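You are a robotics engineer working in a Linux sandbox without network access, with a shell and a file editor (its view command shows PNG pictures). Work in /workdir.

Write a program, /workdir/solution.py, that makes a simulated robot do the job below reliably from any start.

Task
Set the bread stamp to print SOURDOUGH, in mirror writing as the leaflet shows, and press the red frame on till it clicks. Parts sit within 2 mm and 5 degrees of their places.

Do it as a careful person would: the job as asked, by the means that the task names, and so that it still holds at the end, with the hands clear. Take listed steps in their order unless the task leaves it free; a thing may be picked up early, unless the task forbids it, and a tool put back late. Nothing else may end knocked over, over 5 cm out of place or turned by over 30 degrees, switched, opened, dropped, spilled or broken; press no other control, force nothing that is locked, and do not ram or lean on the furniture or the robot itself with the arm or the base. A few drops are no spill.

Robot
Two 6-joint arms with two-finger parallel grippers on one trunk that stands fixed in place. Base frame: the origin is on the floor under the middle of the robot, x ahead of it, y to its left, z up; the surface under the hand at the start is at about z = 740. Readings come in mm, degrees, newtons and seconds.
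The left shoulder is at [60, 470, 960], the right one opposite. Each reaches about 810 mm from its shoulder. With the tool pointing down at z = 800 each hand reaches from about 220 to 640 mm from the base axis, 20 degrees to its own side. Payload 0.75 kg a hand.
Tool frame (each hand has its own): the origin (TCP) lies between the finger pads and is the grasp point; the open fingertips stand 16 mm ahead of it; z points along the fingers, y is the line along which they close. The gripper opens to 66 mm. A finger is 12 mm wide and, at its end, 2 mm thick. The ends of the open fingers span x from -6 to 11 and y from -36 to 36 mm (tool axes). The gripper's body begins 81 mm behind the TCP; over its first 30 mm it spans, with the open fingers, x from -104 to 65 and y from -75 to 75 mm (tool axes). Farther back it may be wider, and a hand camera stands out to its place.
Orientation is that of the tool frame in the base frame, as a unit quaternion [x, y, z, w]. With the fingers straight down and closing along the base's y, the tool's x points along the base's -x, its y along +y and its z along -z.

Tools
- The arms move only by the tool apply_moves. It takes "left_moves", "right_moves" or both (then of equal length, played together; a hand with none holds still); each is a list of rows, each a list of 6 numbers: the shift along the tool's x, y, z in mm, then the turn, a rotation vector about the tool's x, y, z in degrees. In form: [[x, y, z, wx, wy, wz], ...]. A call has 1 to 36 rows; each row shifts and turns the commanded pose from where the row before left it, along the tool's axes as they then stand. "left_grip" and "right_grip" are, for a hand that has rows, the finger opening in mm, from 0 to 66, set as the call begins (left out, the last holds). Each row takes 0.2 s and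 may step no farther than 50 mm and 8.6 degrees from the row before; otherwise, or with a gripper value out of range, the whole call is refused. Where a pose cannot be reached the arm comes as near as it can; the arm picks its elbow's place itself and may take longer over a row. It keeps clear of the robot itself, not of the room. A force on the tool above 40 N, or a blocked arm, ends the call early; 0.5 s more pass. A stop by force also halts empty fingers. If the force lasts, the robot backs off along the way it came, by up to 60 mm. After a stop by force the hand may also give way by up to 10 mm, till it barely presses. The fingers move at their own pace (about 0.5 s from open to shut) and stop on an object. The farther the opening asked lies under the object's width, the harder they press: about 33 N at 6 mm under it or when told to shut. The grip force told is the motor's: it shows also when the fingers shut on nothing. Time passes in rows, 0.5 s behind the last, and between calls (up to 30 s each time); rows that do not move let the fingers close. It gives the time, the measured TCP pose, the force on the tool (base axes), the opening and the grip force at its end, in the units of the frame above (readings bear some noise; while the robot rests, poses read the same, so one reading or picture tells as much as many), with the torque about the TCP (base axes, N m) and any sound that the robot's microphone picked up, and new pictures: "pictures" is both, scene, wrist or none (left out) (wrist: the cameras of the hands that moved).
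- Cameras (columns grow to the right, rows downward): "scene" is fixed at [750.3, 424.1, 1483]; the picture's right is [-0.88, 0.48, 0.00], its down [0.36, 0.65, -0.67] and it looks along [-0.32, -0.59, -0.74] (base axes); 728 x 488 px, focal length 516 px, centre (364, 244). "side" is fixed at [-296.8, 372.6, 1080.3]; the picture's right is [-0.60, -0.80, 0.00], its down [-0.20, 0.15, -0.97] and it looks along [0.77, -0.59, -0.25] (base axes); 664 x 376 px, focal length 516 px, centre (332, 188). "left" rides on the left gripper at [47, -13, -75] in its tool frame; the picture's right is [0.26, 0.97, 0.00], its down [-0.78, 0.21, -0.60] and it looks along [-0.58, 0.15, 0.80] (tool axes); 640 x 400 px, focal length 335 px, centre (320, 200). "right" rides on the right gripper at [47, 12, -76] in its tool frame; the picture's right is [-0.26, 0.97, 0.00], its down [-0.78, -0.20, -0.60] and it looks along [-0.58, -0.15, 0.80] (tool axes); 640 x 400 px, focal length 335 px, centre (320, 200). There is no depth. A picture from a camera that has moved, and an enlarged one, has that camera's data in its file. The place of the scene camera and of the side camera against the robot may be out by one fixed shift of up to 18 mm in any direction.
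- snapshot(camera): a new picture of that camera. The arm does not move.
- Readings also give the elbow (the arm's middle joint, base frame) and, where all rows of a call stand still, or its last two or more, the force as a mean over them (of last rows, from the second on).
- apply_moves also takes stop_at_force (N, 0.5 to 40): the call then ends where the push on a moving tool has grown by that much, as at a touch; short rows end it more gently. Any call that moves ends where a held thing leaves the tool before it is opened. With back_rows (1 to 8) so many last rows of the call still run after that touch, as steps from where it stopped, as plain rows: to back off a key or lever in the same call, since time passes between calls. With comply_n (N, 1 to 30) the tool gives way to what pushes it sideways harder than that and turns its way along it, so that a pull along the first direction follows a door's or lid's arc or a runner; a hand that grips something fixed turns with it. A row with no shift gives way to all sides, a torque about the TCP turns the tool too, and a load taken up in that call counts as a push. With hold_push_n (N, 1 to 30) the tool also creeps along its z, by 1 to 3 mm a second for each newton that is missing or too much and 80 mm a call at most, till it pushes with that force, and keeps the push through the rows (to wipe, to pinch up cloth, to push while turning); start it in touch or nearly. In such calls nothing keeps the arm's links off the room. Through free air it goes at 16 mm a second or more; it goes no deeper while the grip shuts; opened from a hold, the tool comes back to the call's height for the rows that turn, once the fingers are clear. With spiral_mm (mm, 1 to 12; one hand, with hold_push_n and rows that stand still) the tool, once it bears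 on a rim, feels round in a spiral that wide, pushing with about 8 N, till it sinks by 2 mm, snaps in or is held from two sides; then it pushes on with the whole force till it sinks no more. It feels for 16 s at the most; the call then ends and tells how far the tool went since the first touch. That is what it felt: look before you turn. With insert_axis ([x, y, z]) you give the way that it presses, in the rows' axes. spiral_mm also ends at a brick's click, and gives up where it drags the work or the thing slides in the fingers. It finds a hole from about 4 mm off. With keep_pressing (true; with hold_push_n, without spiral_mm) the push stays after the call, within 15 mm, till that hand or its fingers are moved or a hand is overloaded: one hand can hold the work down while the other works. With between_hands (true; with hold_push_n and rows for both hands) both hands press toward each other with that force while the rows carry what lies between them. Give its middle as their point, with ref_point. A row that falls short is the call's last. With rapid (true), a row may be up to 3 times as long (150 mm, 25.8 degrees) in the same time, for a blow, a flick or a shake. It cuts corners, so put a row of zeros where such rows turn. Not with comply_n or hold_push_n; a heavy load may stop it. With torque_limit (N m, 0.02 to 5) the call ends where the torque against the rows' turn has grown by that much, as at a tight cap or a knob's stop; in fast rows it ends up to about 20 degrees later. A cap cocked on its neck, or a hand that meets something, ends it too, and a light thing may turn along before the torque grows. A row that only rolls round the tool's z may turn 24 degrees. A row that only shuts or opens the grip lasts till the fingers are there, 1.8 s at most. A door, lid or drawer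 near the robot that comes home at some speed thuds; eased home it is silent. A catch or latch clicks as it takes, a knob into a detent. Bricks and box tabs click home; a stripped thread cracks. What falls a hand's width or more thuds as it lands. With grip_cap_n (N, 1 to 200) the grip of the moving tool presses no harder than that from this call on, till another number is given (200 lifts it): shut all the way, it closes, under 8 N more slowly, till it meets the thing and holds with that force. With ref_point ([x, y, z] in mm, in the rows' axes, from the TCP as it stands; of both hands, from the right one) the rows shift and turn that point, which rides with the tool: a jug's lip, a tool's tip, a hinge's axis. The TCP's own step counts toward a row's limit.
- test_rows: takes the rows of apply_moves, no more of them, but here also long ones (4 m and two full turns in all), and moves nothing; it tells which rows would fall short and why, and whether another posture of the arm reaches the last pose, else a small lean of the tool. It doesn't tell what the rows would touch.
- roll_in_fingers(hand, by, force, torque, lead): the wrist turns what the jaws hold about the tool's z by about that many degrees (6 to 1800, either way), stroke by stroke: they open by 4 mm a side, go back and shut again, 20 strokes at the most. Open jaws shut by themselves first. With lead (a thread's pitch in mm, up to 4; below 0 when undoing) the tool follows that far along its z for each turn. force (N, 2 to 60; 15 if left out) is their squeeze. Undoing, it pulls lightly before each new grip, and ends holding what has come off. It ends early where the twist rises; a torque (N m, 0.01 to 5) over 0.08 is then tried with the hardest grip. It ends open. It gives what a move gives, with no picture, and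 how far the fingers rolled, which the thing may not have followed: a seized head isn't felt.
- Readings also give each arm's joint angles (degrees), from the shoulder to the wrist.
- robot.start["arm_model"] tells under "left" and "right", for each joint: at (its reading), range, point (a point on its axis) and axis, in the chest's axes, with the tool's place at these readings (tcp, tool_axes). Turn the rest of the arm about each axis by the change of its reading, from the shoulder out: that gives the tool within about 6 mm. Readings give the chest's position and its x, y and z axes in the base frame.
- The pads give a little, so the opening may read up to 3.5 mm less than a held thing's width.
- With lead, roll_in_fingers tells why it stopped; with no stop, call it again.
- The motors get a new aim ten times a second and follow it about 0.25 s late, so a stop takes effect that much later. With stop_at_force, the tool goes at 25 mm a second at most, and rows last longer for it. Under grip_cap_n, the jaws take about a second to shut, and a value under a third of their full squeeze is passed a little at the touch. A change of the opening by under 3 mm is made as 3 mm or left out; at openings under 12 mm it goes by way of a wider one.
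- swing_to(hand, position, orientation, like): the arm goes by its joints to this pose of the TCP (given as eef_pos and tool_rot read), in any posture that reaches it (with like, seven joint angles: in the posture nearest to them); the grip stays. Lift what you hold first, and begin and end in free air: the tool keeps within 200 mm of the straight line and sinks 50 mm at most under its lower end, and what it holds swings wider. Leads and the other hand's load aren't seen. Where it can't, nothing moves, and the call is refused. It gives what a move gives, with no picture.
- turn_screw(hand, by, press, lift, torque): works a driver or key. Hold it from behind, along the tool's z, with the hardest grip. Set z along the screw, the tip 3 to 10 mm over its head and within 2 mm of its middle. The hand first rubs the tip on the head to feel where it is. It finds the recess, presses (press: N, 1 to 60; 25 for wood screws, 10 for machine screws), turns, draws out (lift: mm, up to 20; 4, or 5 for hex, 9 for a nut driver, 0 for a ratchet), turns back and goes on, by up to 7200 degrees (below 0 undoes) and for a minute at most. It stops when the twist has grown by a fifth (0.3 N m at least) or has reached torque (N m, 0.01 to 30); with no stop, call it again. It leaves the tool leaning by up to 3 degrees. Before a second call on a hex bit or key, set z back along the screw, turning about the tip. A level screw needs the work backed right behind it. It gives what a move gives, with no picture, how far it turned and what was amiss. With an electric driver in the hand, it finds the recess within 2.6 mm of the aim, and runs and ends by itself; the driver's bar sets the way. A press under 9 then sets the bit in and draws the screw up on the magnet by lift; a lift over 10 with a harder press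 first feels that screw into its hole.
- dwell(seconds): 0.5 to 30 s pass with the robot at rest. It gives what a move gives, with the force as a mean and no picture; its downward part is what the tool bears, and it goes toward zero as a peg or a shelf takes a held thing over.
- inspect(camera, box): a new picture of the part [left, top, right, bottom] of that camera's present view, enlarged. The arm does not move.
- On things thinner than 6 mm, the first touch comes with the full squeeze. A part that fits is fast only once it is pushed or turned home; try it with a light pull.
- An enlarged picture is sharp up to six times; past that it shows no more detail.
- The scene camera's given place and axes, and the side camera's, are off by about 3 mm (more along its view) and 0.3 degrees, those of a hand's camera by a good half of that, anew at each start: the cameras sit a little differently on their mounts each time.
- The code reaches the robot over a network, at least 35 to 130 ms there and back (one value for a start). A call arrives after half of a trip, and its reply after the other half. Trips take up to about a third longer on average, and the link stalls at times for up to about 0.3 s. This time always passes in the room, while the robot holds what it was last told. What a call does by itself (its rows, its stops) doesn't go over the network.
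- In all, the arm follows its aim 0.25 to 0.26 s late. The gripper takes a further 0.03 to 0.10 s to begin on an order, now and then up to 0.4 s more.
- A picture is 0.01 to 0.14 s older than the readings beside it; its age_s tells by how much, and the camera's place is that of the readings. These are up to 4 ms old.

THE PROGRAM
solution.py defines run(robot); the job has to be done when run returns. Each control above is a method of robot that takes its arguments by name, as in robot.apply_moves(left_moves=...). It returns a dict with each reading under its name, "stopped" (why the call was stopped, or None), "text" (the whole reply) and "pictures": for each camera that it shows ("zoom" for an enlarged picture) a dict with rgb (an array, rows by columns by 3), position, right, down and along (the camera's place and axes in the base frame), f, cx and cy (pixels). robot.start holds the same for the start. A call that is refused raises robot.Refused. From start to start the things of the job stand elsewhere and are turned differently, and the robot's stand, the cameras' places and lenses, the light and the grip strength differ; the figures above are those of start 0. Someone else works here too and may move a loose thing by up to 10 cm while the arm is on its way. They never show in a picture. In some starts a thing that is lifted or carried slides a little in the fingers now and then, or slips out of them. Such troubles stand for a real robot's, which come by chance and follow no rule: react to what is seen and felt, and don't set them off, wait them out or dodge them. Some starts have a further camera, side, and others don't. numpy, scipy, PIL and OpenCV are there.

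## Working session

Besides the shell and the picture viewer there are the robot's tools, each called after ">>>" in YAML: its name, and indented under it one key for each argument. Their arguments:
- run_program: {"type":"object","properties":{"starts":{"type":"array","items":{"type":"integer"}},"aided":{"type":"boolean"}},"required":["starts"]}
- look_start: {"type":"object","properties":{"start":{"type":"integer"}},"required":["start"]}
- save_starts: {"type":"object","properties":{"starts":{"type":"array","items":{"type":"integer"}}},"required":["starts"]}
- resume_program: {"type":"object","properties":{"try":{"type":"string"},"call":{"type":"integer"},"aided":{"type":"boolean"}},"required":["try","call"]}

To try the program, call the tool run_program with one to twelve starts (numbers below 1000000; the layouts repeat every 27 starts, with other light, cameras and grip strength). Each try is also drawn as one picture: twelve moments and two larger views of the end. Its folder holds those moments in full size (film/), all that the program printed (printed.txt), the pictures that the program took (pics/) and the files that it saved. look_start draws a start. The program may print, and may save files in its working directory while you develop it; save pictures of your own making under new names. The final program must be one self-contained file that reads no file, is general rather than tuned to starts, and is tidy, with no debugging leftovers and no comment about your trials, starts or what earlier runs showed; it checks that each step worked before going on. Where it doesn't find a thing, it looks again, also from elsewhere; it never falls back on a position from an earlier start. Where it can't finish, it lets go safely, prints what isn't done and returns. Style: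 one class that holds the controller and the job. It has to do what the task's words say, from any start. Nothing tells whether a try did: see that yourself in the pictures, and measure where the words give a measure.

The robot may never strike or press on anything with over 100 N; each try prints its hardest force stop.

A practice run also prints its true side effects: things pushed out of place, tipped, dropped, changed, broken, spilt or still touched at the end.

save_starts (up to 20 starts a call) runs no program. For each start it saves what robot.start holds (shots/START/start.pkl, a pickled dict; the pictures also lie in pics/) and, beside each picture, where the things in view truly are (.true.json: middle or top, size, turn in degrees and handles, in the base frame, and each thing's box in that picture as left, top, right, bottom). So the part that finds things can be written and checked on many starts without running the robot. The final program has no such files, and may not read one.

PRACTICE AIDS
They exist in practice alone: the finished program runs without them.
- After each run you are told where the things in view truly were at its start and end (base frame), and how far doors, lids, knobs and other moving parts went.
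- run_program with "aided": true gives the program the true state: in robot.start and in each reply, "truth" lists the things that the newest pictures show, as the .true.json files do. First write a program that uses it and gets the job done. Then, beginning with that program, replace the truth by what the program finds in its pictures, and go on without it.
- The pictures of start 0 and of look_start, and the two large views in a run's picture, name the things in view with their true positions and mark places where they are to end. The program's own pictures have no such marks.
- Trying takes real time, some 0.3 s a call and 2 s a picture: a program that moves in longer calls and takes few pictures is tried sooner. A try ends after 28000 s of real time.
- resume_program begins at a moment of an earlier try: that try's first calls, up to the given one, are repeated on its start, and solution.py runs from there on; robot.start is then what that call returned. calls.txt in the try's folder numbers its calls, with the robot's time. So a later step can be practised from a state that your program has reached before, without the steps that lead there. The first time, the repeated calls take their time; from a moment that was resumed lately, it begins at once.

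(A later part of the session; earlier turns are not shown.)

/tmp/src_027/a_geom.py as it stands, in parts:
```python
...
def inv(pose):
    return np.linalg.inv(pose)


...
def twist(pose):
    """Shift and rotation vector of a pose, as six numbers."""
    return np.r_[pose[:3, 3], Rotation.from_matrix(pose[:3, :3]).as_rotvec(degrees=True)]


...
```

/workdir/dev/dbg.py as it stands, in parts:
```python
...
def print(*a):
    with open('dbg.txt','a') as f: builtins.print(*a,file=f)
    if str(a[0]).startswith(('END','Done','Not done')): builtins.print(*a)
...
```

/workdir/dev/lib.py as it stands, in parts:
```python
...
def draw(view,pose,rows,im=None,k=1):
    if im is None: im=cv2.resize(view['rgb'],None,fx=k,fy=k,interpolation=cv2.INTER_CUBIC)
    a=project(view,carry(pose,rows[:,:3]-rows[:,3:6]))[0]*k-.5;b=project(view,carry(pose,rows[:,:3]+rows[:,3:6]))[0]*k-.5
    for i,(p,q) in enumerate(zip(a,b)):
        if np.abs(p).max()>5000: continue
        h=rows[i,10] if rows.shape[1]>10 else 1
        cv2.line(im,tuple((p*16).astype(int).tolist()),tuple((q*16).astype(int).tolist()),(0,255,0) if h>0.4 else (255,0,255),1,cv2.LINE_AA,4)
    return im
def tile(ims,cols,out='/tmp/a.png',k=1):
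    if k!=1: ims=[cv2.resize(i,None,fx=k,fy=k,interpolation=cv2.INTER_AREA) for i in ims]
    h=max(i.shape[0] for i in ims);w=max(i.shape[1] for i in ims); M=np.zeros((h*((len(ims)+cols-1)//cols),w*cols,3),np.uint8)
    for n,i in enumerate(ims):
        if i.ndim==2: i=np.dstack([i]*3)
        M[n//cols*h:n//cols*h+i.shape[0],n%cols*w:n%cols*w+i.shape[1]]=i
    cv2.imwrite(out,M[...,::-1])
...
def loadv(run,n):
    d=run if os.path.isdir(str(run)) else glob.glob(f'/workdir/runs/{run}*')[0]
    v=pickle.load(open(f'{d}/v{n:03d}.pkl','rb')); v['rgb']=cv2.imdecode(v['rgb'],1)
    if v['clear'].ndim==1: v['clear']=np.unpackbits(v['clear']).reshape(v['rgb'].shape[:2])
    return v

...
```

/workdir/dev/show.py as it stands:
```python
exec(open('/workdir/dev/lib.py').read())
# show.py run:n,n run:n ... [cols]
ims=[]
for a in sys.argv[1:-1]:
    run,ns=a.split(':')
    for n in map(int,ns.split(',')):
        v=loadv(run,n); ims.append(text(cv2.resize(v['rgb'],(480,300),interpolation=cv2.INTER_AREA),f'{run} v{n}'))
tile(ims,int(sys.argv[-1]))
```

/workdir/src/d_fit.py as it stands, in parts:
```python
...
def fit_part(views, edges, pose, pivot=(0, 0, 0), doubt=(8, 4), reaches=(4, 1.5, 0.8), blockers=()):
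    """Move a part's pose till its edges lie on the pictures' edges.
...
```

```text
truly, parts that move: green mailer right inner wall turns from 90 (shut) to 0 (open) degrees: 0 at the start, 0 to 0 on the way, 0 at the end; green mailer right front ear turns from 90 (shut) to 0 (open) degrees: -0 at the start, -0 to -0 on the way, -0 at the end; green mailer right outer wall turns from 90 (shut) to 0 (open) degrees: -0 at the start, -0 to -0 on the way, -0 at the end; green mailer right wall top turns from 90 (shut) to 0 (open) degrees: 0 at the start, 0 to 0 on the way, 0 at the end; green mailer front wall turns from 90 (shut) to 0 (open) degrees: 0 at the start, 0 to 0 on the way, 0 at the end; green mailer right back ear turns from 90 (shut) to 0 (open) degrees: 0 at the start, 0 to 0 on the way, 0 at the end
Done: the stamp prints SOURDOUGH, and the frame has clicked home.
END SOURDOUGH True True 849.2

start 88: the program ran to its end; ended at 752 s after 476 calls; force stops 0; side effects: none; picture: runs/040_start88/film.png
truly, at the start (base frame, mm): bread stamp block middle [507.0, -187.0, 758.0], turned 166.0 degrees; letter s block middle [585.0, 9.0, 753.0], turned 92.0 degrees; letter o block middle [376.0, 44.0, 753.0], turned -79.0 degrees; letter u block middle [530.0, -291.0, 753.0], turned -103.0 degrees; letter r block middle [380.0, -81.0, 753.0], turned 97.0 degrees; letter d block middle [301.0, -240.0, 753.0], turned 124.0 degrees; letter o block middle [368.0, 144.0, 753.0], turned -139.0 degrees; letter u block middle [442.0, 6.0, 753.0], turned -100.0 degrees; letter g block middle [358.0, -254.0, 753.0], turned 35.0 degrees; letter h block middle [392.0, 3.0, 753.0], turned 0.0 degrees; stamp frame middle [518.0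, 23.0, 745.0], turned 82.0 degrees; letter y block middle [327.0, -105.0, 753.0], turned -85.0 degrees; thermometer middle [362.0, 255.0, 748.0], turned -82.0 degrees; letter e block middle [482.0, -285.0, 753.0], turned -98.0 degrees; green mailer right inner wall middle [401.0, 354.0, 741.0], turned to 0.0 degrees (shut 90.0, open 0.0); green mailer right wall top middle [401.0, 385.0, 741.0], turned to 0.0 degrees (shut 90.0, open 0.0)
truly, at the end (base frame, mm): bread stamp block middle [508.0, -186.0, 758.0], turned 165.0 degrees; letter s block middle [589.0, -207.0, 774.0], turned -15.0 degrees; letter o block middle [569.0, -202.0, 774.0], turned 165.0 degrees; letter u block middle [548.0, -196.0, 774.0], turned -15.0 degrees; letter r block middle [528.0, -191.0, 774.0], turned -15.0 degrees; letter d block middle [508.0, -186.0, 774.0], turned -15.0 degrees; letter o block middle [487.0, -180.0, 774.0], turned 165.0 degrees; letter u block middle [467.0, -175.0, 774.0], turned -15.0 degrees; letter g block middle [447.0, -170.0, 774.0], turned -15.0 degrees; letter h block middle [427.0, -164.0, 774.0], turned -15.0 degrees; stamp frame middle [508.0, -186.0, 774.0], turned -15.0 degrees; green mailer right front ear middle [320.0, 427.0, 741.0], turned to -0.0 degrees (shut 90.0, open 0.0); green mailer right outer wall middle [401.0, 418.0, 741.0], turned to -0.0 degrees (shut 90.0, open 0.0); green mailer right wall top middle [401.0, 385.0, 741.0], turned to 0.0 degrees (shut 90.0, open 0.0); green mailer right inner wall middle [401.0, 354.0, 741.0], turned to 0.0 degrees (shut 90.0, open 0.0); green mailer front wall middle [319.0, 540.0, 741.0], turned to 0.0 degrees (shut 90.0, open 0.0)
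truly, parts that move: green mailer right inner wall turns from 90 (shut) to 0 (open) degrees: 0 at the start, 0 to 0 on the way, 0 at the end; green mailer right wall top turns from 90 (shut) to 0 (open) degrees: 0 at the start, 0 to 0 on the way, 0 at the end; green mailer right front ear turns from 90 (shut) to 0 (open) degrees: -0 at the start, -0 to -0 on the way, -0 at the end; green mailer right outer wall turns from 90 (shut) to 0 (open) degrees: -0 at the start, -0 to -0 on the way, -0 at the end; green mailer front wall turns from 90 (shut) to 0 (open) degrees: 0 at the start, 0 to 0 on the way, 0 at the end; green mailer right back ear turns from 90 (shut) to 0 (open) degrees: 0 at the start, 0 to 0 on the way, 0 at the end; green mailer right lid wing turns from 90 (shut) to 0 (open) degrees: 0 at the start, 0 to 0 on the way, 0 at the end
Done: the stamp prints SOURDOUGH, and the frame has clicked home.
END SOURDOUGH True True 751.8

start 89: the program ran to its end; ended at 806 s after 473 calls; force stops 0; side effects: none; picture: runs/040_start89/film.png
truly, at the start (base frame, mm): bread stamp block middle [428.0, 83.0, 758.0], turned 70.0 degrees; letter s block middle [292.0, 10.0, 753.0], turned 77.0 degrees; letter o block middle [583.0, 16.0, 753.0], turned -104.0 degrees; letter u block middle [549.0, -396.0, 753.0], turned -156.0 degrees; letter r block middle [584.0, 85.0, 753.0], turned -34.0 degrees; letter d block middle [405.0, -319.0, 753.0], turned -133.0 degrees; letter o block middle [306.0, 64.0, 753.0], turned -70.0 degrees; letter u block middle [369.0, -147.0, 753.0], turned 63.0 degrees; letter g block middle [415.0, -155.0, 753.0], turned -143.0 degrees; letter h block middle [353.0, -67.0, 753.0], turned -101.0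 degrees; stamp frame middle [550.0, -191.0, 745.0], turned 86.0 degrees; thermometer middle [362.0, 255.0, 748.0], turned -82.0 degrees; letter y block middle [327.0, -105.0, 753.0], turned -85.0 degrees; green mailer right inner wall middle [402.0, 353.0, 741.0], turned to 0.0 degrees (shut 90.0, open 0.0); green mailer right wall top middle [402.0, 385.0, 741.0], turned to 0.0 degrees (shut 90.0, open 0.0); salt box middle [537.0, 330.0, 748.0], turned -98.0 degrees
truly, at the end (base frame, mm): bread stamp block middle [430.0, 83.0, 758.0], turned 69.0 degrees; letter s block middle [401.0, 4.0, 774.0], turned 69.0 degrees; letter o block middle [438.0, 102.0, 774.0], turned 69.0 degrees; letter u block middle [415.0, 44.0, 774.0], turned -111.0 degrees; letter r block middle [423.0, 63.0, 774.0], turned -111.0 degrees; letter d block middle [430.0, 83.0, 774.0], turned -111.0 degrees; letter o block middle [408.0, 24.0, 774.0], turned -111.0 degrees; letter u block middle [445.0, 122.0, 774.0], turned -111.0 degrees; letter g block middle [452.0, 142.0, 774.0], turned -111.0 degrees; letter h block middle [460.0, 161.0, 774.0], turned 69.0 degrees; stamp frame middle [430.0, 83.0, 774.0], turned 69.0 degrees; green mailer right front ear middle [320.0, 426.0, 741.0], turned to -0.0 degrees (shut 90.0, open 0.0); green mailer right outer wall middle [402.0, 417.0, 741.0], turned to -0.0 degrees (shut 90.0, open 0.0); green mailer right wall top middle [402.0, 385.0, 741.0], turned to 0.0 degrees (shut 90.0, open 0.0); green mailer right inner wall middle [402.0, 353.0, 741.0], turned to 0.0 degrees (shut 90.0, open 0.0); green mailer front wall middle [319.0, 540.0, 741.0], turned to 0.0 degrees (shut 90.0, open 0.0)
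truly, parts that move: green mailer right inner wall turns from 90 (shut) to 0 (open) degrees: 0 at the start, 0 to 0 on the way, 0 at the end; green mailer right wall top turns from 90 (shut) to 0 (open) degrees: 0 at the start, 0 to 0 on the way, 0 at the end; green mailer right front ear turns from 90 (shut) to 0 (open) degrees: -0 at the start, -0 to -0 on the way, -0 at the end; green mailer right outer wall turns from 90 (shut) to 0 (open) degrees: -0 at the start, -0 to -0 on the way, -0 at the end; green mailer front wall turns from 90 (shut) to 0 (open) degrees: 0 at the start, 0 to 0 on the way, 0 at the end
Done: the stamp prints SOURDOUGH, and the frame has clicked home.
END SOURDOUGH True True 806.4

start 90: the program ran to its end; ended at 701 s after 408 calls; force stops 0; side effects: none; picture: runs/040_start90/film.png
truly, at the start (base frame, mm): bread stamp block middle [467.0, -93.0, 758.0], turned -85.0 degrees; letter s block middle [399.0, -41.0, 753.0], turned 122.0 degrees; letter o block middle [366.0, 14.0, 753.0], turned -123.0 degrees; letter u block middle [325.0, -333.0, 753.0], turned 54.0 degrees; letter r block middle [385.0, -185.0, 753.0], turned 76.0 degrees; letter d block middle [378.0, -93.0, 753.0], turned -115.0 degrees; letter o block middle [497.0, 166.0, 753.0], turned 85.0 degrees; letter u block middle [572.0, 100.0, 753.0], turned -36.0 degrees; letter g block middle [374.0, -415.0, 753.0], turned 134.0 degrees; letter h block middle [294.0, -272.0, 753.0], turned -151.0 degrees; stamp frame middle [593.0, -233.0, 745.0], turned -90.0 degrees; letter y block middle [327.0, -105.0, 753.0], turned -85.0 degrees; thermometer middle [362.0, 255.0, 748.0], turned -82.0 degrees; letter e block middle [482.0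, -285.0, 753.0], turned -98.0 degrees; green mailer right inner wall middle [402.0, 353.0, 741.0], turned to 0.0 degrees (shut 90.0, open 0.0); salt box middle [537.0, 330.0, 748.0], turned -98.0 degrees
truly, at the end (base frame, mm): bread stamp block middle [467.0, -94.0, 758.0], turned -86.0 degrees; letter s block middle [474.0, -178.0, 774.0], turned -86.0 degrees; letter o block middle [472.0, -157.0, 774.0], turned -86.0 degrees; letter u block middle [471.0, -136.0, 774.0], turned -86.0 degrees; letter r block middle [469.0, -115.0, 774.0], turned -86.0 degrees; letter d block middle [467.0, -94.0, 774.0], turned -85.0 degrees; letter o block middle [465.0, -73.0, 774.0], turned -86.0 degrees; letter u block middle [464.0, -52.0, 774.0], turned -86.0 degrees; letter g block middle [462.0, -31.0, 774.0], turned -86.0 degrees; letter h block middle [461.0, -11.0, 774.0], turned 94.0 degrees; stamp frame middle [467.0, -94.0, 774.0], turned -86.0 degrees; thermometer middle [362.0, 255.0, 748.0], turned -82.0 degrees; letter e block middle [482.0, -285.0, 753.0], turned -98.0 degrees; letter y block middle [327.0, -105.0, 753.0], turned -85.0 degrees
truly, parts that move: green mailer right inner wall turns from 90 (shut) to 0 (open) degrees: 0 at the start, 0 to 0 on the way, 0 at the end; green mailer right outer wall turns from 90 (shut) to 0 (open) degrees: -0 at the start, -0 to -0 on the way, -0 at the end; green mailer right wall top turns from 90 (shut) to 0 (open) degrees: 0 at the start, 0 to 0 on the way, 0 at the end; green mailer right back ear turns from 90 (shut) to 0 (open) degrees: 0 at the start, 0 to 0 on the way, 0 at the end; green mailer right front ear turns from 90 (shut) to 0 (open) degrees: -0 at the start, -0 to -0 on the way, -0 at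 the end
Done: the stamp prints SOURDOUGH, and the frame has clicked home.
END SOURDOUGH True True 701.0

start 91: the program ran to its end; ended at 1204 s after 692 calls; force stops 0; side effects: none; picture: runs/040_start91/film.png
truly, at the start (base frame, mm): bread stamp block middle [496.0, -100.0, 758.0], turned -100.0 degrees; letter s block middle [381.0, -94.0, 753.0], turned -176.0 degrees; letter o block middle [405.0, -155.0, 753.0], turned 117.0 degrees; letter u block middle [465.0, -389.0, 753.0], turned -89.0 degrees; letter r block middle [437.0, -329.0, 753.0], turned -14.0 degrees; letter d block middle [383.0, -222.0, 753.0], turned 77.0 degrees; letter o block middle [351.0, -7.0, 753.0], turned -131.0 degrees; letter u block middle [480.0, 81.0, 753.0], turned -77.0 degrees; letter g block middle [298.0, -293.0, 753.0], turned -122.0 degrees; letter h block middle [334.0, -55.0, 753.0], turned -35.0 degrees; stamp frame middle [594.0, -148.0, 745.0], turned -90.0 degrees; letter y block middle [327.0, -155.0, 753.0], turned -85.0 degrees; letter e block middle [482.0, -335.0, 753.0], turned -98.0 degrees; thermometer middle [362.0, 205.0, 748.0], turned -82.0 degrees; green mailer right inner wall middle [402.0, 303.0, 741.0], turned to 0.0 degrees (shut 90.0, open 0.0); salt box middle [537.0, 280.0, 748.0], turned -98.0 degrees
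truly, at the end (base frame, mm): bread stamp block middle [497.0, -98.0, 758.0], turned -100.0 degrees; letter s block middle [482.0, -181.0, 774.0], turned 80.0 degrees; letter o block middle [500.0, -77.0, 774.0], turned 80.0 degrees; letter u block middle [490.0, -139.0, 774.0], turned -100.0 degrees; letter r block middle [493.0, -119.0, 774.0], turned -100.0 degrees; letter d block middle [497.0, -98.0, 774.0], turned -100.0 degrees; letter o block middle [486.0, -160.0, 774.0], turned 80.0 degrees; letter u block middle [504.0, -57.0, 774.0], turned -100.0 degrees; letter g block middle [507.0, -36.0, 774.0], turned -100.0 degrees; letter h block middle [511.0, -15.0, 774.0], turned 80.0 degrees; stamp frame middle [497.0, -98.0, 774.0], turned -100.0 degrees; green mailer right outer wall middle [402.0, 367.0, 741.0], turned to -0.0 degrees (shut 90.0, open 0.0); green mailer right wall top middle [402.0, 335.0, 741.0], turned to 0.0 degrees (shut 90.0, open 0.0); green mailer right inner wall middle [402.0, 303.0, 741.0], turned to 0.0 degrees (shut 90.0, open 0.0); letter e block middle [482.0, -335.0, 753.0], turned -98.0 degrees; green mailer right back ear middle [483.0, 376.0, 741.0], turned to 0.0 degrees (shut 90.0, open 0.0)
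truly, parts that move: green mailer right inner wall turns from 90 (shut) to 0 (open) degrees: 0 at the start, 0 to 0 on the way, 0 at the end; green mailer right outer wall turns from 90 (shut) to 0 (open) degrees: -0 at the start, -0 to -0 on the way, -0 at the end; green mailer right wall top turns from 90 (shut) to 0 (open) degrees: 0 at the start, 0 to 0 on the way, 0 at the end; green mailer right back ear turns from 90 (shut) to 0 (open) degrees: 0 at the start, 0 to 0 on the way, 0 at the end; green mailer right lid wing turns from 90 (shut) to 0 (open) degrees: 0 at the start, 0 to 0 on the way, 0 at the end; green mailer front wall turns from 90 (shut) to 0 (open) degrees: 0 at the start, 0 to 0 on the way, 0 at the end; green mailer right front ear turns from 90 (shut) to 0 (open) degrees: -0 at the start, -0 to -0 on the way, -0 at the end
Done: the stamp prints SOURDOUGH, and the frame has clicked home.
END SOURDOUGH True True 1204.1

start 92: the program ran to its end; ended at 784 s after 494 calls; force stops 0; side effects: none; picture: runs/040_start92/film.png
truly, at the start (base frame, mm): bread stamp block middle [442.0, -238.0, 758.0], turned -103.0 degrees; letter s block middle [446.0, 74.0, 753.0], turned -16.0 degrees; letter o block middle [475.0, -62.0, 753.0], turned 34.0 degrees; letter u block middle [369.0, -52.0, 753.0], turned -140.0 degrees; letter r block middle [405.0, 70.0, 753.0], turned 154.0 degrees; letter d block middle [332.0, -333.0, 753.0], turned 25.0 degrees; letter o block middle [645.0, -93.0, 753.0], turned 35.0 degrees; letter u block middle [608.0, -45.0, 753.0], turned 13.0 degrees; letter g block middle [290.0, -342.0, 753.0], turned -180.0 degrees; letter h block middle [284.0, -117.0, 753.0], turned -16.0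 degrees; stamp frame middle [568.0, -247.0, 745.0], turned 97.0 degrees; letter e block middle [482.0, -385.0, 753.0], turned -98.0 degrees; letter y block middle [327.0, -205.0, 753.0], turned -85.0 degrees; thermometer middle [362.0, 155.0, 748.0], turned -82.0 degrees; green mailer right inner wall middle [402.0, 253.0, 741.0], turned to 0.0 degrees (shut 90.0, open 0.0); green mailer right wall top middle [402.0, 285.0, 741.0], turned to 0.0 degrees (shut 90.0, open 0.0)
truly, at the end (base frame, mm): bread stamp block middle [444.0, -237.0, 758.0], turned -103.0 degrees; letter s block middle [425.0, -319.0, 774.0], turned 77.0 degrees; letter o block middle [430.0, -298.0, 774.0], turned -103.0 degrees; letter u block middle [434.0, -278.0, 774.0], turned -103.0 degrees; letter r block middle [439.0, -257.0, 774.0], turned -103.0 degrees; letter d block middle [444.0, -237.0, 774.0], turned -103.0 degrees; letter o block middle [449.0, -216.0, 774.0], turned -104.0 degrees; letter u block middle [453.0, -196.0, 774.0], turned -103.0 degrees; letter g block middle [458.0, -175.0, 774.0], turned -103.0 degrees; letter h block middle [463.0, -155.0, 774.0], turned 77.0 degrees; stamp frame middle [444.0, -237.0, 774.0], turned 77.0 degrees; green mailer front wall middle [319.0, 440.0, 741.0], turned to 0.0 degrees (shut 90.0, open 0.0); green mailer middle [402.0, 440.0, 741.0], turned -90.0 degrees; green mailer right front ear middle [320.0, 326.0, 741.0], turned to -0.0 degrees (shut 90.0, open 0.0); green mailer right outer wall middle [402.0, 317.0, 741.0], turned to -0.0 degrees (shut 90.0, open 0.0); letter e block middle [482.0, -385.0, 753.0], turned -98.0 degrees
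truly, parts that move: green mailer right inner wall turns from 90 (shut) to 0 (open) degrees: 0 at the start, 0 to 0 on the way, 0 at the end; green mailer right wall top turns from 90 (shut) to 0 (open) degrees: 0 at the start, 0 to 0 on the way, 0 at the end; green mailer front wall turns from 90 (shut) to 0 (open) degrees: 0 at the start, 0 to 0 on the way, 0 at the end; green mailer right front ear turns from 90 (shut) to 0 (open) degrees: -0 at the start, -0 to -0 on the way, -0 at the end; green mailer right outer wall turns from 90 (shut) to 0 (open) degrees: -0 at the start, -0 to -0 on the way, -0 at the end; green mailer right back ear turns from 90 (shut) to 0 (open) degrees: 0 at the start, 0 to 0 on the way, 0 at the end; green mailer right lid wing turns from 90 (shut) to 0 (open) degrees: 0 at the start, 0 to 0 on the way, 0 at the end; green mailer lid turns from 90 (shut) to 0 (open) degrees: -0 at the start, -0 to -0 on the way, -0 at the end
Done: the stamp prints SOURDOUGH, and the frame has clicked home.
END SOURDOUGH True True 784.2
```

```bash
cd /workdir; ls shots | tr '\n' ' '; python3 - <<'EOF'
import json,glob
out=[]
for s in range(27):
    for f in glob.glob(f'/workdir/shots/{s}/**/*scene.true.json',recursive=True)[:1]:
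        d=json.load(open(f)); d=d if isinstance(d,list) else d.get('things',d)
        for t in d:
            if 'stamp block' in t.get('name',''): out.append((s,t.get('turn') or t.get('turn_deg') or t))
print(out)
EOF
grep -c Setback runs/040*/dbg.txt; grep Setback runs/040*/dbg.txt
```

```text
0 1 10 11 12 13 14 15 16 17 18 19 2 20 21 22 23 24 25 26 3 4 5 6 7 8 9 [(0, {'name': 'bread stamp block', 'centre': [479.0, -119.0, 758.0], 'size': [230.0, 54.0, 36.0], 'yaw': -93.0, 'tilt': 0, 'foot_top_z': [740.0, 776.0], 'box': [313, 219, 391, 325]}), (1, {'name': 'bread stamp block', 'centre': [464.0, -76.0, 758.0], 'size': [230.0, 54.0, 36.0], 'yaw': -82.0, 'tilt': 0, 'foot_top_z': [740.0, 776.0], 'box': [256, 244, 316, 310]}), (2, {'name': 'bread stamp block', 'centre': [443.0, -134.0, 758.0], 'size': [230.0, 54.0, 36.0], 'yaw': -90.0, 'tilt': 0, 'foot_top_z': [740.0, 776.0], 'box': [305, 232, 408, 317]}), (3, {'name': 'bread stamp block', 'centre': [508.0, -173.0, 758.0], 'size': [230.0, 54.0, 36.0], 'yaw': -79.0, 'tilt': 0, 'foot_top_z': [740.0, 776.0], 'box': [292, 222, 351, 328]}), (4, {'name': 'bread stamp block', 'centre': [503.0, -235.0, 758.0], 'size': [230.0, 54.0, 36.0], 'yaw': -78.0, 'tilt': 0, 'foot_top_z': [740.0, 776.0], 'box': [254, 228, 374, 315]}), (5, {'name': 'bread stamp block', 'centre': [318.0, -350.0, 758.0], 'size': [230.0, 54.0, 36.0], 'yaw': -90.0, 'tilt': 0, 'foot_top_z': [740.0, 776.0], 'box': [406, 187, 433, 245]}), (6, {'name': 'bread stamp block', 'centre': [474.0, -91.0, 758.0], 'size': [230.0, 54.0, 36.0], 'yaw': -89.0, 'tilt': 0, 'foot_top_z': [740.0, 776.0], 'box': [318, 230, 420, 361]}), (7, {'name': 'bread stamp block', 'centre': [507.0, -188.0, 758.0], 'size': [230.0, 54.0, 36.0], 'yaw': 166.0, 'tilt': 0, 'foot_top_z': [740.0, 776.0],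 'box': [183, 257, 342, 295]}), (8, {'name': 'bread stamp block', 'centre': [428.0, 83.0, 758.0], 'size': [230.0, 54.0, 36.0], 'yaw': 70.0, 'tilt': 0, 'foot_top_z': [740.0, 776.0], 'box': [134, 307, 319, 397]}), (9, {'name': 'bread stamp block', 'centre': [467.0, -93.0, 758.0], 'size': [230.0, 54.0, 36.0], 'yaw': -85.0, 'tilt': 0, 'foot_top_z': [740.0, 776.0], 'box': [302, 236, 342, 358]}), (10, {'name': 'bread stamp block', 'centre': [496.0, -100.0, 758.0], 'size': [230.0, 54.0, 36.0], 'yaw': -100.0, 'tilt': 0, 'foot_top_z': [740.0, 776.0], 'box': [312, 233, 399, 341]}), (11, {'name': 'bread stamp block', 'centre': [442.0, -238.0, 758.0], 'size': [230.0, 54.0, 36.0], 'yaw': -103.0, 'tilt': 0, 'foot_top_z': [740.0, 776.0], 'box': [345, 227, 428, 351]}), (12, {'name': 'bread stamp block', 'centre': [466.0, -85.0, 758.0], 'size': [230.0, 54.0, 36.0], 'yaw': -84.0, 'tilt': 0, 'foot_top_z': [740.0, 776.0], 'box': [316, 239, 457, 340]}), (13, {'name': 'bread stamp block', 'centre': [464.0, -111.0, 758.0], 'size': [230.0, 54.0, 36.0], 'yaw': -90.0, 'tilt': 0, 'foot_top_z': [740.0, 776.0], 'box': [323, 211, 376, 288]}), (14, {'name': 'bread stamp block', 'centre': [467.0, -214.0, 758.0], 'size': [230.0, 54.0, 36.0], 'yaw': -83.0, 'tilt': 0, 'foot_top_z': [740.0, 776.0], 'box': [300, 227, 425, 353]}), (15, {'name': 'bread stamp block', 'centre': [481.0, -130.0, 758.0], 'size': [230.0, 54.0, 36.0], 'yaw': -85.0, 'tilt': 0, 'foot_top_z': [740.0, 776.0], 'box': [283, 226, 394, 332]}), (16, {'name': 'bread stamp block', 'centre': [464.0, -131.0, 758.0], 'size': [230.0, 54.0, 36.0], 'yaw': -91.0, 'tilt': 0, 'foot_top_z': [740.0, 776.0], 'box': [292, 178, 367, 308]}), (17, {'name': 'bread stamp block', 'centre': [462.0, -66.0, 758.0], 'size': [230.0, 54.0, 36.0], 'yaw': -97.0, 'tilt':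 0, 'foot_top_z': [740.0, 776.0], 'box': [281, 240, 373, 356]}), (18, {'name': 'bread stamp block', 'centre': [478.0, -120.0, 758.0], 'size': [230.0, 54.0, 36.0], 'yaw': -91.0, 'tilt': 0, 'foot_top_z': [740.0, 776.0], 'box': [261, 199, 343, 303]}), (19, {'name': 'bread stamp block', 'centre': [415.0, -188.0, 758.0], 'size': [230.0, 54.0, 36.0], 'yaw': -91.0, 'tilt': 0, 'foot_top_z': [740.0, 776.0], 'box': [300, 216, 402, 305]}), (20, {'name': 'bread stamp block', 'centre': [467.0, -144.0, 758.0], 'size': [230.0, 54.0, 36.0], 'yaw': -93.0, 'tilt': 0, 'foot_top_z': [740.0, 776.0], 'box': [267, 247, 330, 369]}), (21, {'name': 'bread stamp block', 'centre': [498.0, -68.0, 758.0], 'size': [230.0, 54.0, 36.0], 'yaw': -88.0, 'tilt': 0, 'foot_top_z': [740.0, 776.0], 'box': [296, 280, 399, 415]}), (22, {'name': 'bread stamp block', 'centre': [495.0, -120.0, 758.0], 'size': [230.0, 54.0, 36.0], 'yaw': -70.0, 'tilt': 0, 'foot_top_z': [740.0, 776.0], 'box': [387, 225, 524, 300]}), (23, {'name': 'bread stamp block', 'centre': [503.0, -160.0, 758.0], 'size': [230.0, 54.0, 36.0], 'yaw': 74.0, 'tilt': 0, 'foot_top_z': [740.0, 776.0], 'box': [298, 219, 378, 328]}), (24, {'name': 'bread stamp block', 'centre': [417.0, -170.0, 758.0], 'size': [230.0, 54.0, 36.0], 'yaw': -89.0, 'tilt': 0, 'foot_top_z': [740.0, 776.0], 'box': [264, 205, 349, 307]}), (25, {'name': 'bread stamp block', 'centre': [411.0, -114.0, 758.0], 'size': [230.0, 54.0, 36.0], 'yaw': -96.0, 'tilt': 0, 'foot_top_z': [740.0, 776.0], 'box': [249, 217, 342, 344]}), (26, {'name': 'bread stamp block', 'centre': [436.0, -165.0, 758.0], 'size': [230.0, 54.0, 36.0], 'yaw': -85.0, 'tilt': 0, 'foot_top_z': [740.0, 776.0], 'box': [247, 223, 361, 351]})]
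runs/040_start81/dbg.txt:0
runs/040_start82/dbg.txt:0
runs/040_start83/dbg.txt:0
runs/040_start84/dbg.txt:0
runs/040_start85/dbg.txt:1
runs/040_start86/dbg.txt:0
runs/040_start87/dbg.txt:4
runs/040_start88/dbg.txt:0
runs/040_start89/dbg.txt:1
runs/040_start90/dbg.txt:0
runs/040_start91/dbg.txt:7
runs/040_start92/dbg.txt:1
runs/040_start85/dbg.txt:Setback: the D is not where it was
runs/040_start87/dbg.txt:Setback: the right arm was stopped: stopped in row 11 (right hand): the held thing left the tool; the commanded pose is now the measured one
runs/040_start87/dbg.txt:Setback: the frame is not in the fingers
runs/040_start87/dbg.txt:Setback: the right arm was stopped: stopped in row 6 (right hand): the held thing left the tool; the commanded pose is now the measured one
runs/040_start87/dbg.txt:Setback: the frame is not in the fingers
runs/040_start89/dbg.txt:Setback: the D is not where it was
runs/040_start91/dbg.txt:Setback: the H is not where it was
runs/040_start91/dbg.txt:Setback: the block cannot be made out
runs/040_start91/dbg.txt:Setback: the frame is upside down
runs/040_start91/dbg.txt:Setback: the frame is upside down
runs/040_start91/dbg.txt:Setback: the right arm was stopped: stopped in row 11 (right hand): the held thing left the tool; the commanded pose is now the measured one
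runs/040_start91/dbg.txt:Setback: the frame is not in the fingers
runs/040_start91/dbg.txt:Setback: the fingers did not close well on the frame
runs/040_start92/dbg.txt:Setback: the O is not where it was
```

```bash
cd /workdir; python3 - <<'EOF'
import re,glob,numpy as np
# how many check steps and looks were needed
for f in sorted(glob.glob('runs/040*/dbg.txt')):
    L=open(f).read().split('checkpoint')
    looks=[seg.count('doubted') for seg in L if 'TAKE' not in seg and 'doubted' in seg]
    post=[]
    for seg in L:
        if 'TAKE' in seg:
            m=re.findall(r'doubted \{(\d)\} \[(.*)\]',seg)
            if m: post.append(float(m[-1][1].split()[int(m[-1][0])]))
    print(f[5:16],looks,post)
EOF
```

```text
040_start81 [1, 2, 1, 2, 2, 2, 1] [0.83, 0.8, 0.83, 0.87, 0.59, 0.75, 0.83, 0.75, 0.82]
040_start82 [1, 2, 1, 2, 2, 1] [0.88, 0.87, 0.81, 0.86, 0.74, 0.86, 0.86, 0.87, 0.82]
040_start83 [1, 2, 1, 2, 2, 2, 1] [0.88, 0.89, 0.84, 0.88, 0.84, 0.92, 0.85, 0.83, 0.88]
040_start84 [1, 2, 1, 2, 2, 1] [0.89, 0.8, 0.77, 0.84, 0.79, 0.71, 0.92, 0.81, 0.8]
040_start85 [1, 2, 1, 2, 2, 2, 1] [0.87, 0.83, 0.78, 0.87, 0.61, 0.87, 0.81, 0.74, 0.88]
040_start86 [1, 2, 2, 1, 2, 2, 2, 2, 1] [0.84, 0.85, 0.74, 0.85, 0.83, 0.84, 0.76, 0.86, 0.81]
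040_start87 [1, 2, 1, 2, 2, 2, 1] [0.9, 0.84, 0.69, 0.9, 0.77, 0.92, 0.72, 0.85, 0.84]
040_start88 [1, 2, 1, 2, 2, 2, 1] [0.88, 0.69, 0.88, 0.89, 0.81, 0.91, 0.66, 0.83, 0.69]
040_start89 [1, 2, 1, 2, 2, 2, 1] [0.88, 0.8, 0.65, 0.78, 0.83, 0.83, 0.81, 0.83, 0.88]
040_start90 [1, 2, 1, 2, 2, 2, 1] [0.89, 0.77, 0.81, 0.84, 0.83, 0.9, 0.51, 0.84, 0.87]
040_start91 [1, 2, 1, 2, 2, 2, 1, 2, 2, 2, 1, 2, 2, 2, 1, 2, 2, 2, 1] [0.9, 0.81, 0.7, 0.85, 0.75, 0.83, 0.8, 0.65, 0.73]
040_start92 [1, 2, 1, 2, 2, 2, 1] [0.9, 0.84, 0.49, 0.86, 0.81, 0.85, 0.91, 0.76, 0.8]
```

```bash
cd /workdir; python3 dev/brief.py 040_start91 | grep -v doubted | tail -32; grep -n "hole" runs/040*/dbg.txt
```

```text
#345 R G [ 295. -287.] -125 s90 t7 x 0 w15.9
#362 R G [396. 8.] 180 s180 t-20 x 4 w17.9 p116/42 v153 (-0.6,-2.0,16.0 r0,-2,-0) (2.0,-0.3,9.6 r0,-2,0) (0.5,0.1,9.4) (1.1,-0.1,4.5 r1,-2,0) (-0.2,0.3,-0.0)
#391 R H [327. -58.] 145 s-0 t-25 x -5
Setback: the H is not where it was
#401 R H [ 386. -125.] 143 s180 t-25 x 5 w17.9 p103/32 v169 (0.4,-0.6,17.0) (-0.1,-0.1,5.6 r-1,-2,0) (-0.5,-0.2,-0.9 r-1,-2,-1)
#442 R frame [ 590. -167.] -92 s180 t-20 x 19 p104/80 w43.2
       hole 0.94 0.9 8 p160/84 v188
Setback: the block cannot be made out p244/94 F12 F30 p107/1
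#496 R frame [ 324. -424.] 90 s180 t-15 x -12 p88/71 w43.3 LM[ 2.9 -0.37 -1.45 -2.03 2.08 -0.3 ]
       hole 0.67 0.05 8
Setback: the frame is upside down LM[-8.41 0.24 0.22 -1.07 0.5 0.09] F11 p107/2
#532 R frame [ 348. -424.] 90 s-90 t38 x -104 p104/68 w18.3 LM[ 0.31 0.09 -11.89 -2.59 3.69 0.1 ] F14 p103/80 p0/0
      v219 fallen [ 562.56 -431.38  740.15   -3.47   -2.25   34.15] False
#555 R frame [ 563. -431.] 34 s-0 t-5 x -1 p105/65 w43.2
       hole 0.91 0.02 8
Setback: the frame is upside down
HEARD 567 [] stopped in row 11 (right hand): the held thing left the tool; the commanded pose is now the measured one {}
Setback: the right arm was stopped: stopped in row 11 (right hand): the held thing left the tool; the commanded pose is now the measured one
Setback: the frame is not in the fingers p129/85 p0/0
      v224 fallen [ 568.55 -419.95  741.89   -2.56   -4.9    62.3 ] False p112/9
#586 R frame [ 569. -420.] 62 s-90 t38 x -104 p29/4
Setback: the fingers did not close well on the frame
#600 R frame [ 579. -417.] 65 s180 t-0 x 0 p101/57 w43.4 F18
#619 R frame [ 420. -520.] 30 s-90 t38 x 104 p72/42 w18.5 p114/69 p290/121
      v242 fallen [ 396.84 -107.02  743.29    0.48   -1.25   95.41] [  20.8   -97.32  -26.71   -1.63    0.53 -163.04]
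#644 R frame [ 397. -107.] 95 s-0 t-0 x -0 p106/58 w43.2
       hole 0.94 0.91 8 LM[ 0.11 0.18 -4.26 0.24 0.78 1.25] p195/39 v248 (1.3,0.7,24.2) (0.7,-0.5,14.9)W (1.8,-0.3,12.6) (-1.3,0.1,1.9) p212/48 touch [ 1.12 1.26 -0.93]
HEARD 678 ['heard: snap'] None {} pressed 25 [1.76 2.82 0.73] [-3.17, -4.7, 20.69]
      v256 spare Y [ 0.16 -4.29  0.    0.    0.    1.15]
      v258 spare E [-0.97  0.76  0.    0.    0.    0.38]
Done: the stamp prints SOURDOUGH, and the frame has clicked home.
END SOURDOUGH True True 1204.1
runs/040_start81/dbg.txt:453:       hole 0.95 0.95 8
runs/040_start82/dbg.txt:426:       hole 0.96 0.87 8
runs/040_start83/dbg.txt:407:       hole 0.96 0.89 8
runs/040_start84/dbg.txt:420:       hole 0.94 0.89 8
runs/040_start85/dbg.txt:442:       hole 0.94 0.88 8
runs/040_start86/dbg.txt:446:       hole 0.95 0.92 8
runs/040_start87/dbg.txt:455:       hole 0.96 0.82 8
runs/040_start87/dbg.txt:475:       hole 0.96 0.8 8
runs/040_start87/dbg.txt:495:       hole 0.96 0.87 8
runs/040_start88/dbg.txt:428:       hole 0.97 0.9 8
runs/040_start89/dbg.txt:451:       hole 0.95 0.92 8
runs/040_start90/dbg.txt:405:       hole 0.95 0.92 8
runs/040_start91/dbg.txt:431:       hole 0.94 0.9 8
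runs/040_start91/dbg.txt:497:       hole 0.67 0.05 8
runs/040_start91/dbg.txt:568:       hole 0.91 0.02 8
runs/040_start91/dbg.txt:672:       hole 0.94 0.91 8
runs/040_start92/dbg.txt:454:       hole 0.96 0.85 8
```

```bash
cd /workdir; sed -n 425,500p runs/040_start91/dbg.txt | cut -c1-170
```

```text
   t=714.6 #446 r n=9 err [ 0.4  -0.62  0.  ] q [-0.02 -0.23  0.44 -0.08 -0.46 -0.16] F [2.9, 1.0, 3.5]
   t=716.7 #448 r n=5 err [-0.35 -0.47  1.63] q [-0.   -0.14 -0.09 -0.22  0.39  0.12] F [-12.7, -5.9, 6.1]
   t=719.6 #450 r n=3 err [-0.5 -1.1 -3.7] q [-0.02  0.81 -1.04 -0.44  0.94  0.41] F [-1.0, -0.8, -6.3]
   width 43.2
      v185 frame in hand 0.89
      v185 load moved [-1.28  0.11  0.32 -0.91 -0.16 -0.62]
       hole 0.94 0.9 8
   t=723.5 #454 r n=9 err [ 1.81  1.73 -4.52] q [ 0.04  1.02 -0.78 -0.17  0.16 -0.15] F [8.0, 7.5, -3.8]
      v187 frame in hand 0.9
       pitch [84, 160] 0.75
      v187 block 0.74 540
   t=731.4 #456 r n=2 err [-0.25 -2.03 -2.49] q [-0.07  0.13  0.17 -0.42 -0.01  0.25] F [-9.6, -6.4, 0.7]
      v188 frame in hand 0.89
      v188 block 0.59 99
      v188 off [  5.63 -49.32  62.88   0.59   0.83   1.13]
   t=733.7 #458 r n=5 err [-3.61 -2.38 -4.72] q [ 0.02  0.05  0.74 -0.15 -0.   -0.09] F [-7.3, -4.7, 2.2]
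      v189 frame in hand 0.87
      v189 block 0.44 558
Setback: the block cannot be made out
      checkpoint 459 step
   t=738.6 #461 r n=11 err [ 0.3   1.1  -2.08] q [-0.04  0.45 -0.24  0.16  0.03  0.05] F [1.9, 3.0, -0.3]
   t=745.9 #465 r n=20 err [ 1.   -0.1  -1.53] q [-0.15  0.43 -0.09  0.13 -0.03 -0.21] F [4.7, 0.7, 0.9]
   t=754.0 #467 l n=31 err [-1.    0.7  -0.64] q [ 0.08 -0.17  0.31 -0.43 -0.04  0.01] F [-1.1, 3.1, -1.4]
       pitch [94, 244] 0.83
      checkpoint 468 step
   t=768.3 #470 l n=31 err [ 1.7   0.5  -1.24] q [ 0.25  0.41 -0.11 -0.13 -0.18  0.4 ] F [4.7, 0.5, 2.9]
   t=773.5 #472 r n=17 err [-0.53 -0.32  0.26] q [-0.02 -0.22  0.26 -0.05 -0.22  0.29] F [0.8, 0.5, 2.2]
      v193 frame in hand 0.9
   t=775.0 #474 r n=2 err [2.96 1.32 1.02] q [-0.04 -0.3  -0.05 -0.12 -0.57  0.46] F [2.6, -0.7, 2.5]
   t=776.5 #475 r n=3 err [ 1.04  0.83 -0.  ] q [-0.01 -0.1   0.03  0.02 -0.39 -0.01] F [-2.7, -1.2, 2.3]
   t=778.1 #476 r n=3 err [1.28 0.56 2.29] q [ 0.03 -0.41 -0.09  0.03  0.24 -0.11] F [-5.4, -1.2, 11.5]
   t=779.7 #477 r n=3 err [1.97 0.44 7.39] q [ 0.05 -1.33 -0.09  0.13  1.06 -0.18] F [-10.0, -2.7, 29.7]
   t=780.8 #478 r n=1 err [0.4 0.1 0.3] q [ 0.03 -0.08  0.03 -0.12 -0.07  0.13] F [-1.8, -1.0, 2.8]
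   t=784.2 #480 r n=5 err [0.17 0.4  1.5 ] q [-0.13 -0.45  0.13  0.31 -0.13 -0.13] F [-1.4, -0.1, -6.2]
      checkpoint 480 step
   t=787.8 #482 r n=9 err [-5.23 -1.12 -5.75] q [ 0.25 -0.07  1.35 -0.09 -0.66  0.03] F [-10.4, -6.9, 1.9]
       pitch [1, 107] 0.89
      v194 block 0.89 241
      v194 doubted {0, 1, 2, 3, 4, 5, 6, 7, 8} [0.89 0.92 0.   0.   0.   0.   0.   0.   0.  ]
      v195 block 0.84 245
      v195 doubted {2, 3, 4, 5, 6, 7, 8} [0.85 0.84 0.   0.   0.   0.   0.   0.   0.  ]
      checkpoint 484 step
   t=793.6 #486 r n=4 err [-1.09 -0.31 -2.96] q [ 0.03  0.36 -0.09  0.01  0.23 -0.23] F [-8.0, -5.1, 0.2]
       pitch [45, 177] 0.78
      v196 block 0.77 542
      v196 doubted {2, 3, 4, 5, 6, 7, 8} [0.81 0.76 0.84 0.9  0.53 0.   0.   0.   0.  ]
      v197 block 0.74 531
      v197 doubted {5, 6, 7, 8} [0.79 0.8  0.82 0.86 0.2  0.   0.   0.   0.  ]
      checkpoint 488 step
   t=800.9 #490 r n=4 err [-0.95 -0.66 -3.32] q [-0.01  0.14  0.36  0.07 -0.21 -0.31] F [-5.7, -3.8, 2.0]
       pitch [91, 259] 0.73
      v198 block 0.73 910
      v198 doubted {5, 6, 7, 8} [0.75 0.73 0.77 0.72 0.73 0.84 0.84 0.59 0.  ]
      v199 block 0.74 561
      v199 doubted {8} [0.   0.   0.   0.71 0.75 0.8  0.83 0.47 0.  ]
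      checkpoint 492 step
   t=809.7 #494 r n=5 err [-2.08  0.86 -1.25] q [ 0.17 -0.17  0.58  0.16 -0.37 -0.28] F [-1.6, -0.5, 2.2]
       pitch [72, 240] 0.76
      v200 block 0.75 781
      v200 doubted {8} [0.   0.   0.94 0.82 0.67 0.7  0.81 0.72 0.9 ]
      v201 block 0.76 394
      checkpoint 496 step
TAKE right frame [ 324. -424.] 90 spin 180 tilt -15 x -12 q [ 14.  28. 123. -15.  37. 116.] cpu 214.9
   t=819.3 #498 r n=12 err [ 1.7   1.92 -0.22] q [ 0.12  0.23 -0.31  0.06 -0.21  0.01] F [4.8, 3.4, -1.1]
       pitch [71, 88] 0.86
   t=823.6 #500 r n=11 err [0.69 2.02 1.94] q [ 0.37 -0.32 -0.13  0.1   0.29  0.04] F [1.2, 1.4, 2.5]
   t=825.1 #502 r n=2 err [0.87 1.33 1.93] q [ 0.11 -0.44  0.03  0.24 -0.04  0.09] F [-7.6, -0.9, 2.6]
   t=827.1 #503 r n=5 err [0.67 0.47 0.54] q [ 0.02 -0.07 -0.1   0.12  0.07 -0.06] F [-2.9, -1.6, 3.9]
   t=830.0 #505 r n=3 err [1.  1.1 1.2] q [-0.06 -0.12 -0.27  0.56  0.26 -0.15] F [-1.9, -0.7, -7.3]
   width 43.3
      v204 frame in hand 0.78
      v204 load moved [ 2.9  -0.37 -1.45 -2.03  2.08 -0.3 ]
       hole 0.67 0.05 8
Setback: the frame is upside down
      checkpoint 507 step
   t=833.6 #509 r n=6 err [1.81 0.55 1.31] q [-0.01 -0.15 -0.22  0.11  0.05 -0.23] F [2.7, 0.1, 3.8]
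```

```bash
cd /workdir; python3 dev/show.py 040_start91:186,187,188,189,190,191,192,193,194,199,200,201,202,203,204,205 4
```

```text
(no output)
```

View /tmp/a.png

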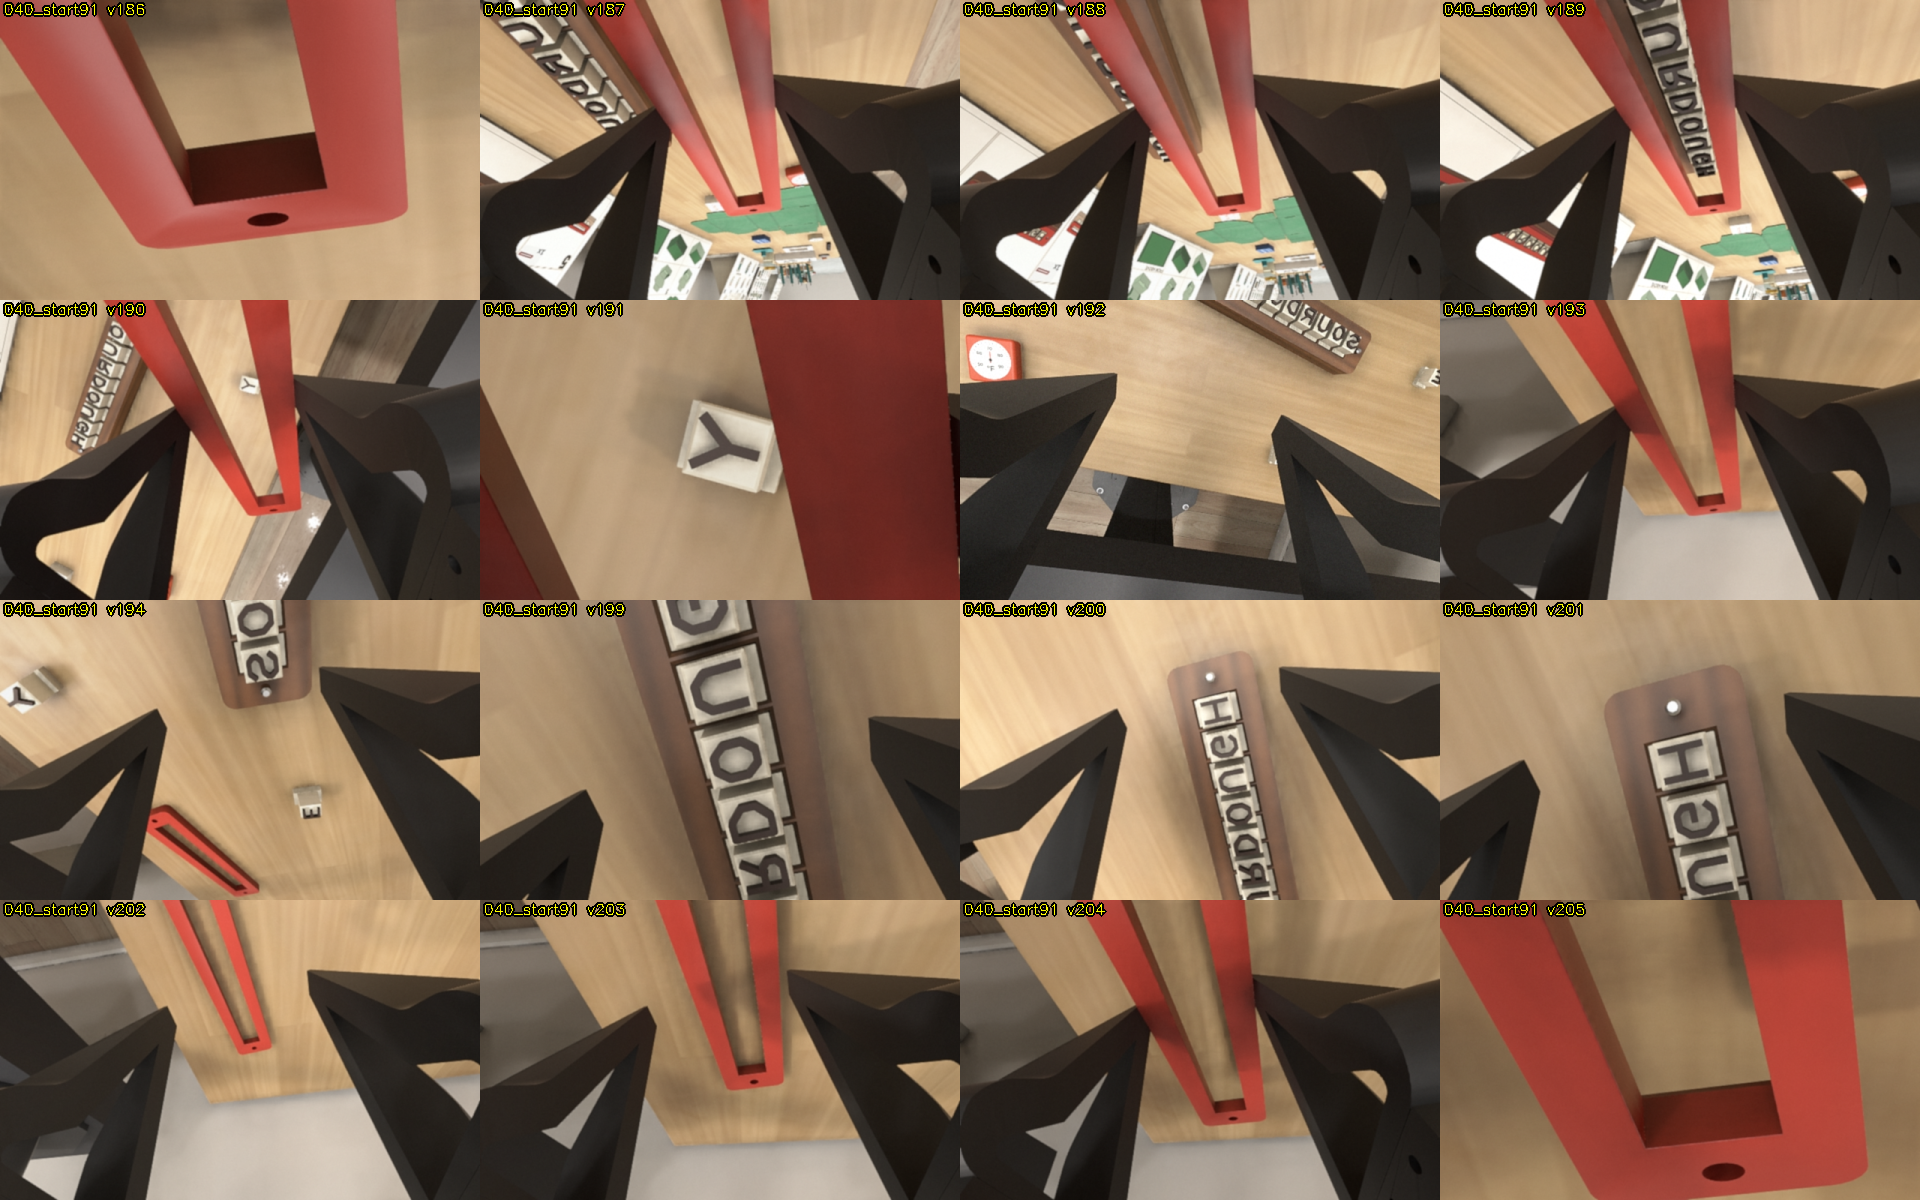

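```bash
cd /workdir; grep -h "hole" runs/0[23]*/dbg.txt | awk '{print $2,$3}' | sort -k2,2n | awk '$2<0.7' | tr '\n' ';'; echo; grep -h "hole" runs/0[23]*/dbg.txt | awk '{print $2}' | sort -n | head -12 | tr '\n' ' '; echo
grep -h "frame in hand" runs/03[6]*/dbg.txt runs/040*/dbg.txt runs/027*/dbg.txt | awk '{print $5}' | sort -n | head -20 | tr '\n' ' '
cat > dev/t27.py <<'EOF'
exec(open('/workdir/dev/lib.py').read())
ims=[]
v=loadv('040_start91',204); g=v['tool']@v['load']['grip']; piv=inv(v['load']['grip'])[:3,3]*(1,0,0)
for doubt,reach in [((4,3),(5,2,.8)),((2,1),(2,.8)),((8,4),(8,4,2,.8))]:
    p,s,r=fit_part([v],frame_edges,g,piv,doubt,reach); print(twist(inv(g)@p),s,len(r)); ims.append(draw(v,p,r,k=1.5) if 0 else draw(v,p,r))
v=loadv('040_start91',205); g2=v['tool']@v['load']['grip']
for p0 in (g2,g):
    p,s,r=fit_part([v],frame_edges,p0,(0,0,0),(1,.7),(2,.8)); print(twist(inv(g)@p),s,len(r)); ims.append(draw(v,p,r))
v=loadv('040_start91',203); p=v['frame']['pose']; p,s,r=fit_part([v],frame_edges,p,(0,0,0),(3,1),(4,1.5,.8)); print(s); ims.append(draw(v,p,r))
tile(ims,3)
EOF
python3 dev/t27.py
```

```text
0.84 0.04;0.96 0.1;0.97 0.1;0.92 0.11;0.93 0.11;0.93 0.11;0.94 0.11;0.95 0.11;0.96 0.11;0.91 0.12;0.92 0.13;0.92 0.13;0.93 0.13;0.94 0.13;0.94 0.13;0.95 0.13;0.96 0.13;0.94 0.14;0.95 0.15;0.97 0.15;0.93 0.16;0.9 0.19;0.92 0.22;
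0.84 0.9 0.91 0.91 0.92 0.92 0.92 0.92 0.92 0.92 0.93 0.93 
0.23 0.75 0.75 0.75 0.78 0.78 0.78 0.8 0.84 0.84 0.86 0.86 0.86 0.86 0.87 0.87 0.87 0.87 0.87 0.87 [ 2.9  -0.37 -1.45 -2.03  2.08 -0.3 ] 0.7751546699900738 132
[ 0.99 -0.26 -1.49 -0.83  1.5  -0.43] 0.7064893136436594 133
[-7.4  -0.44 -0.75 -2.93  2.32 -0.24] 0.9155411016009841 143
[ 3.14 -0.4  -1.25 -2.39  2.27 -0.22] 0.5858615987509778 73
[ 0.26 -0.17  0.48 -0.52  0.61 -0.28] 0.3776166986824676 76
0.5790738274469719
```

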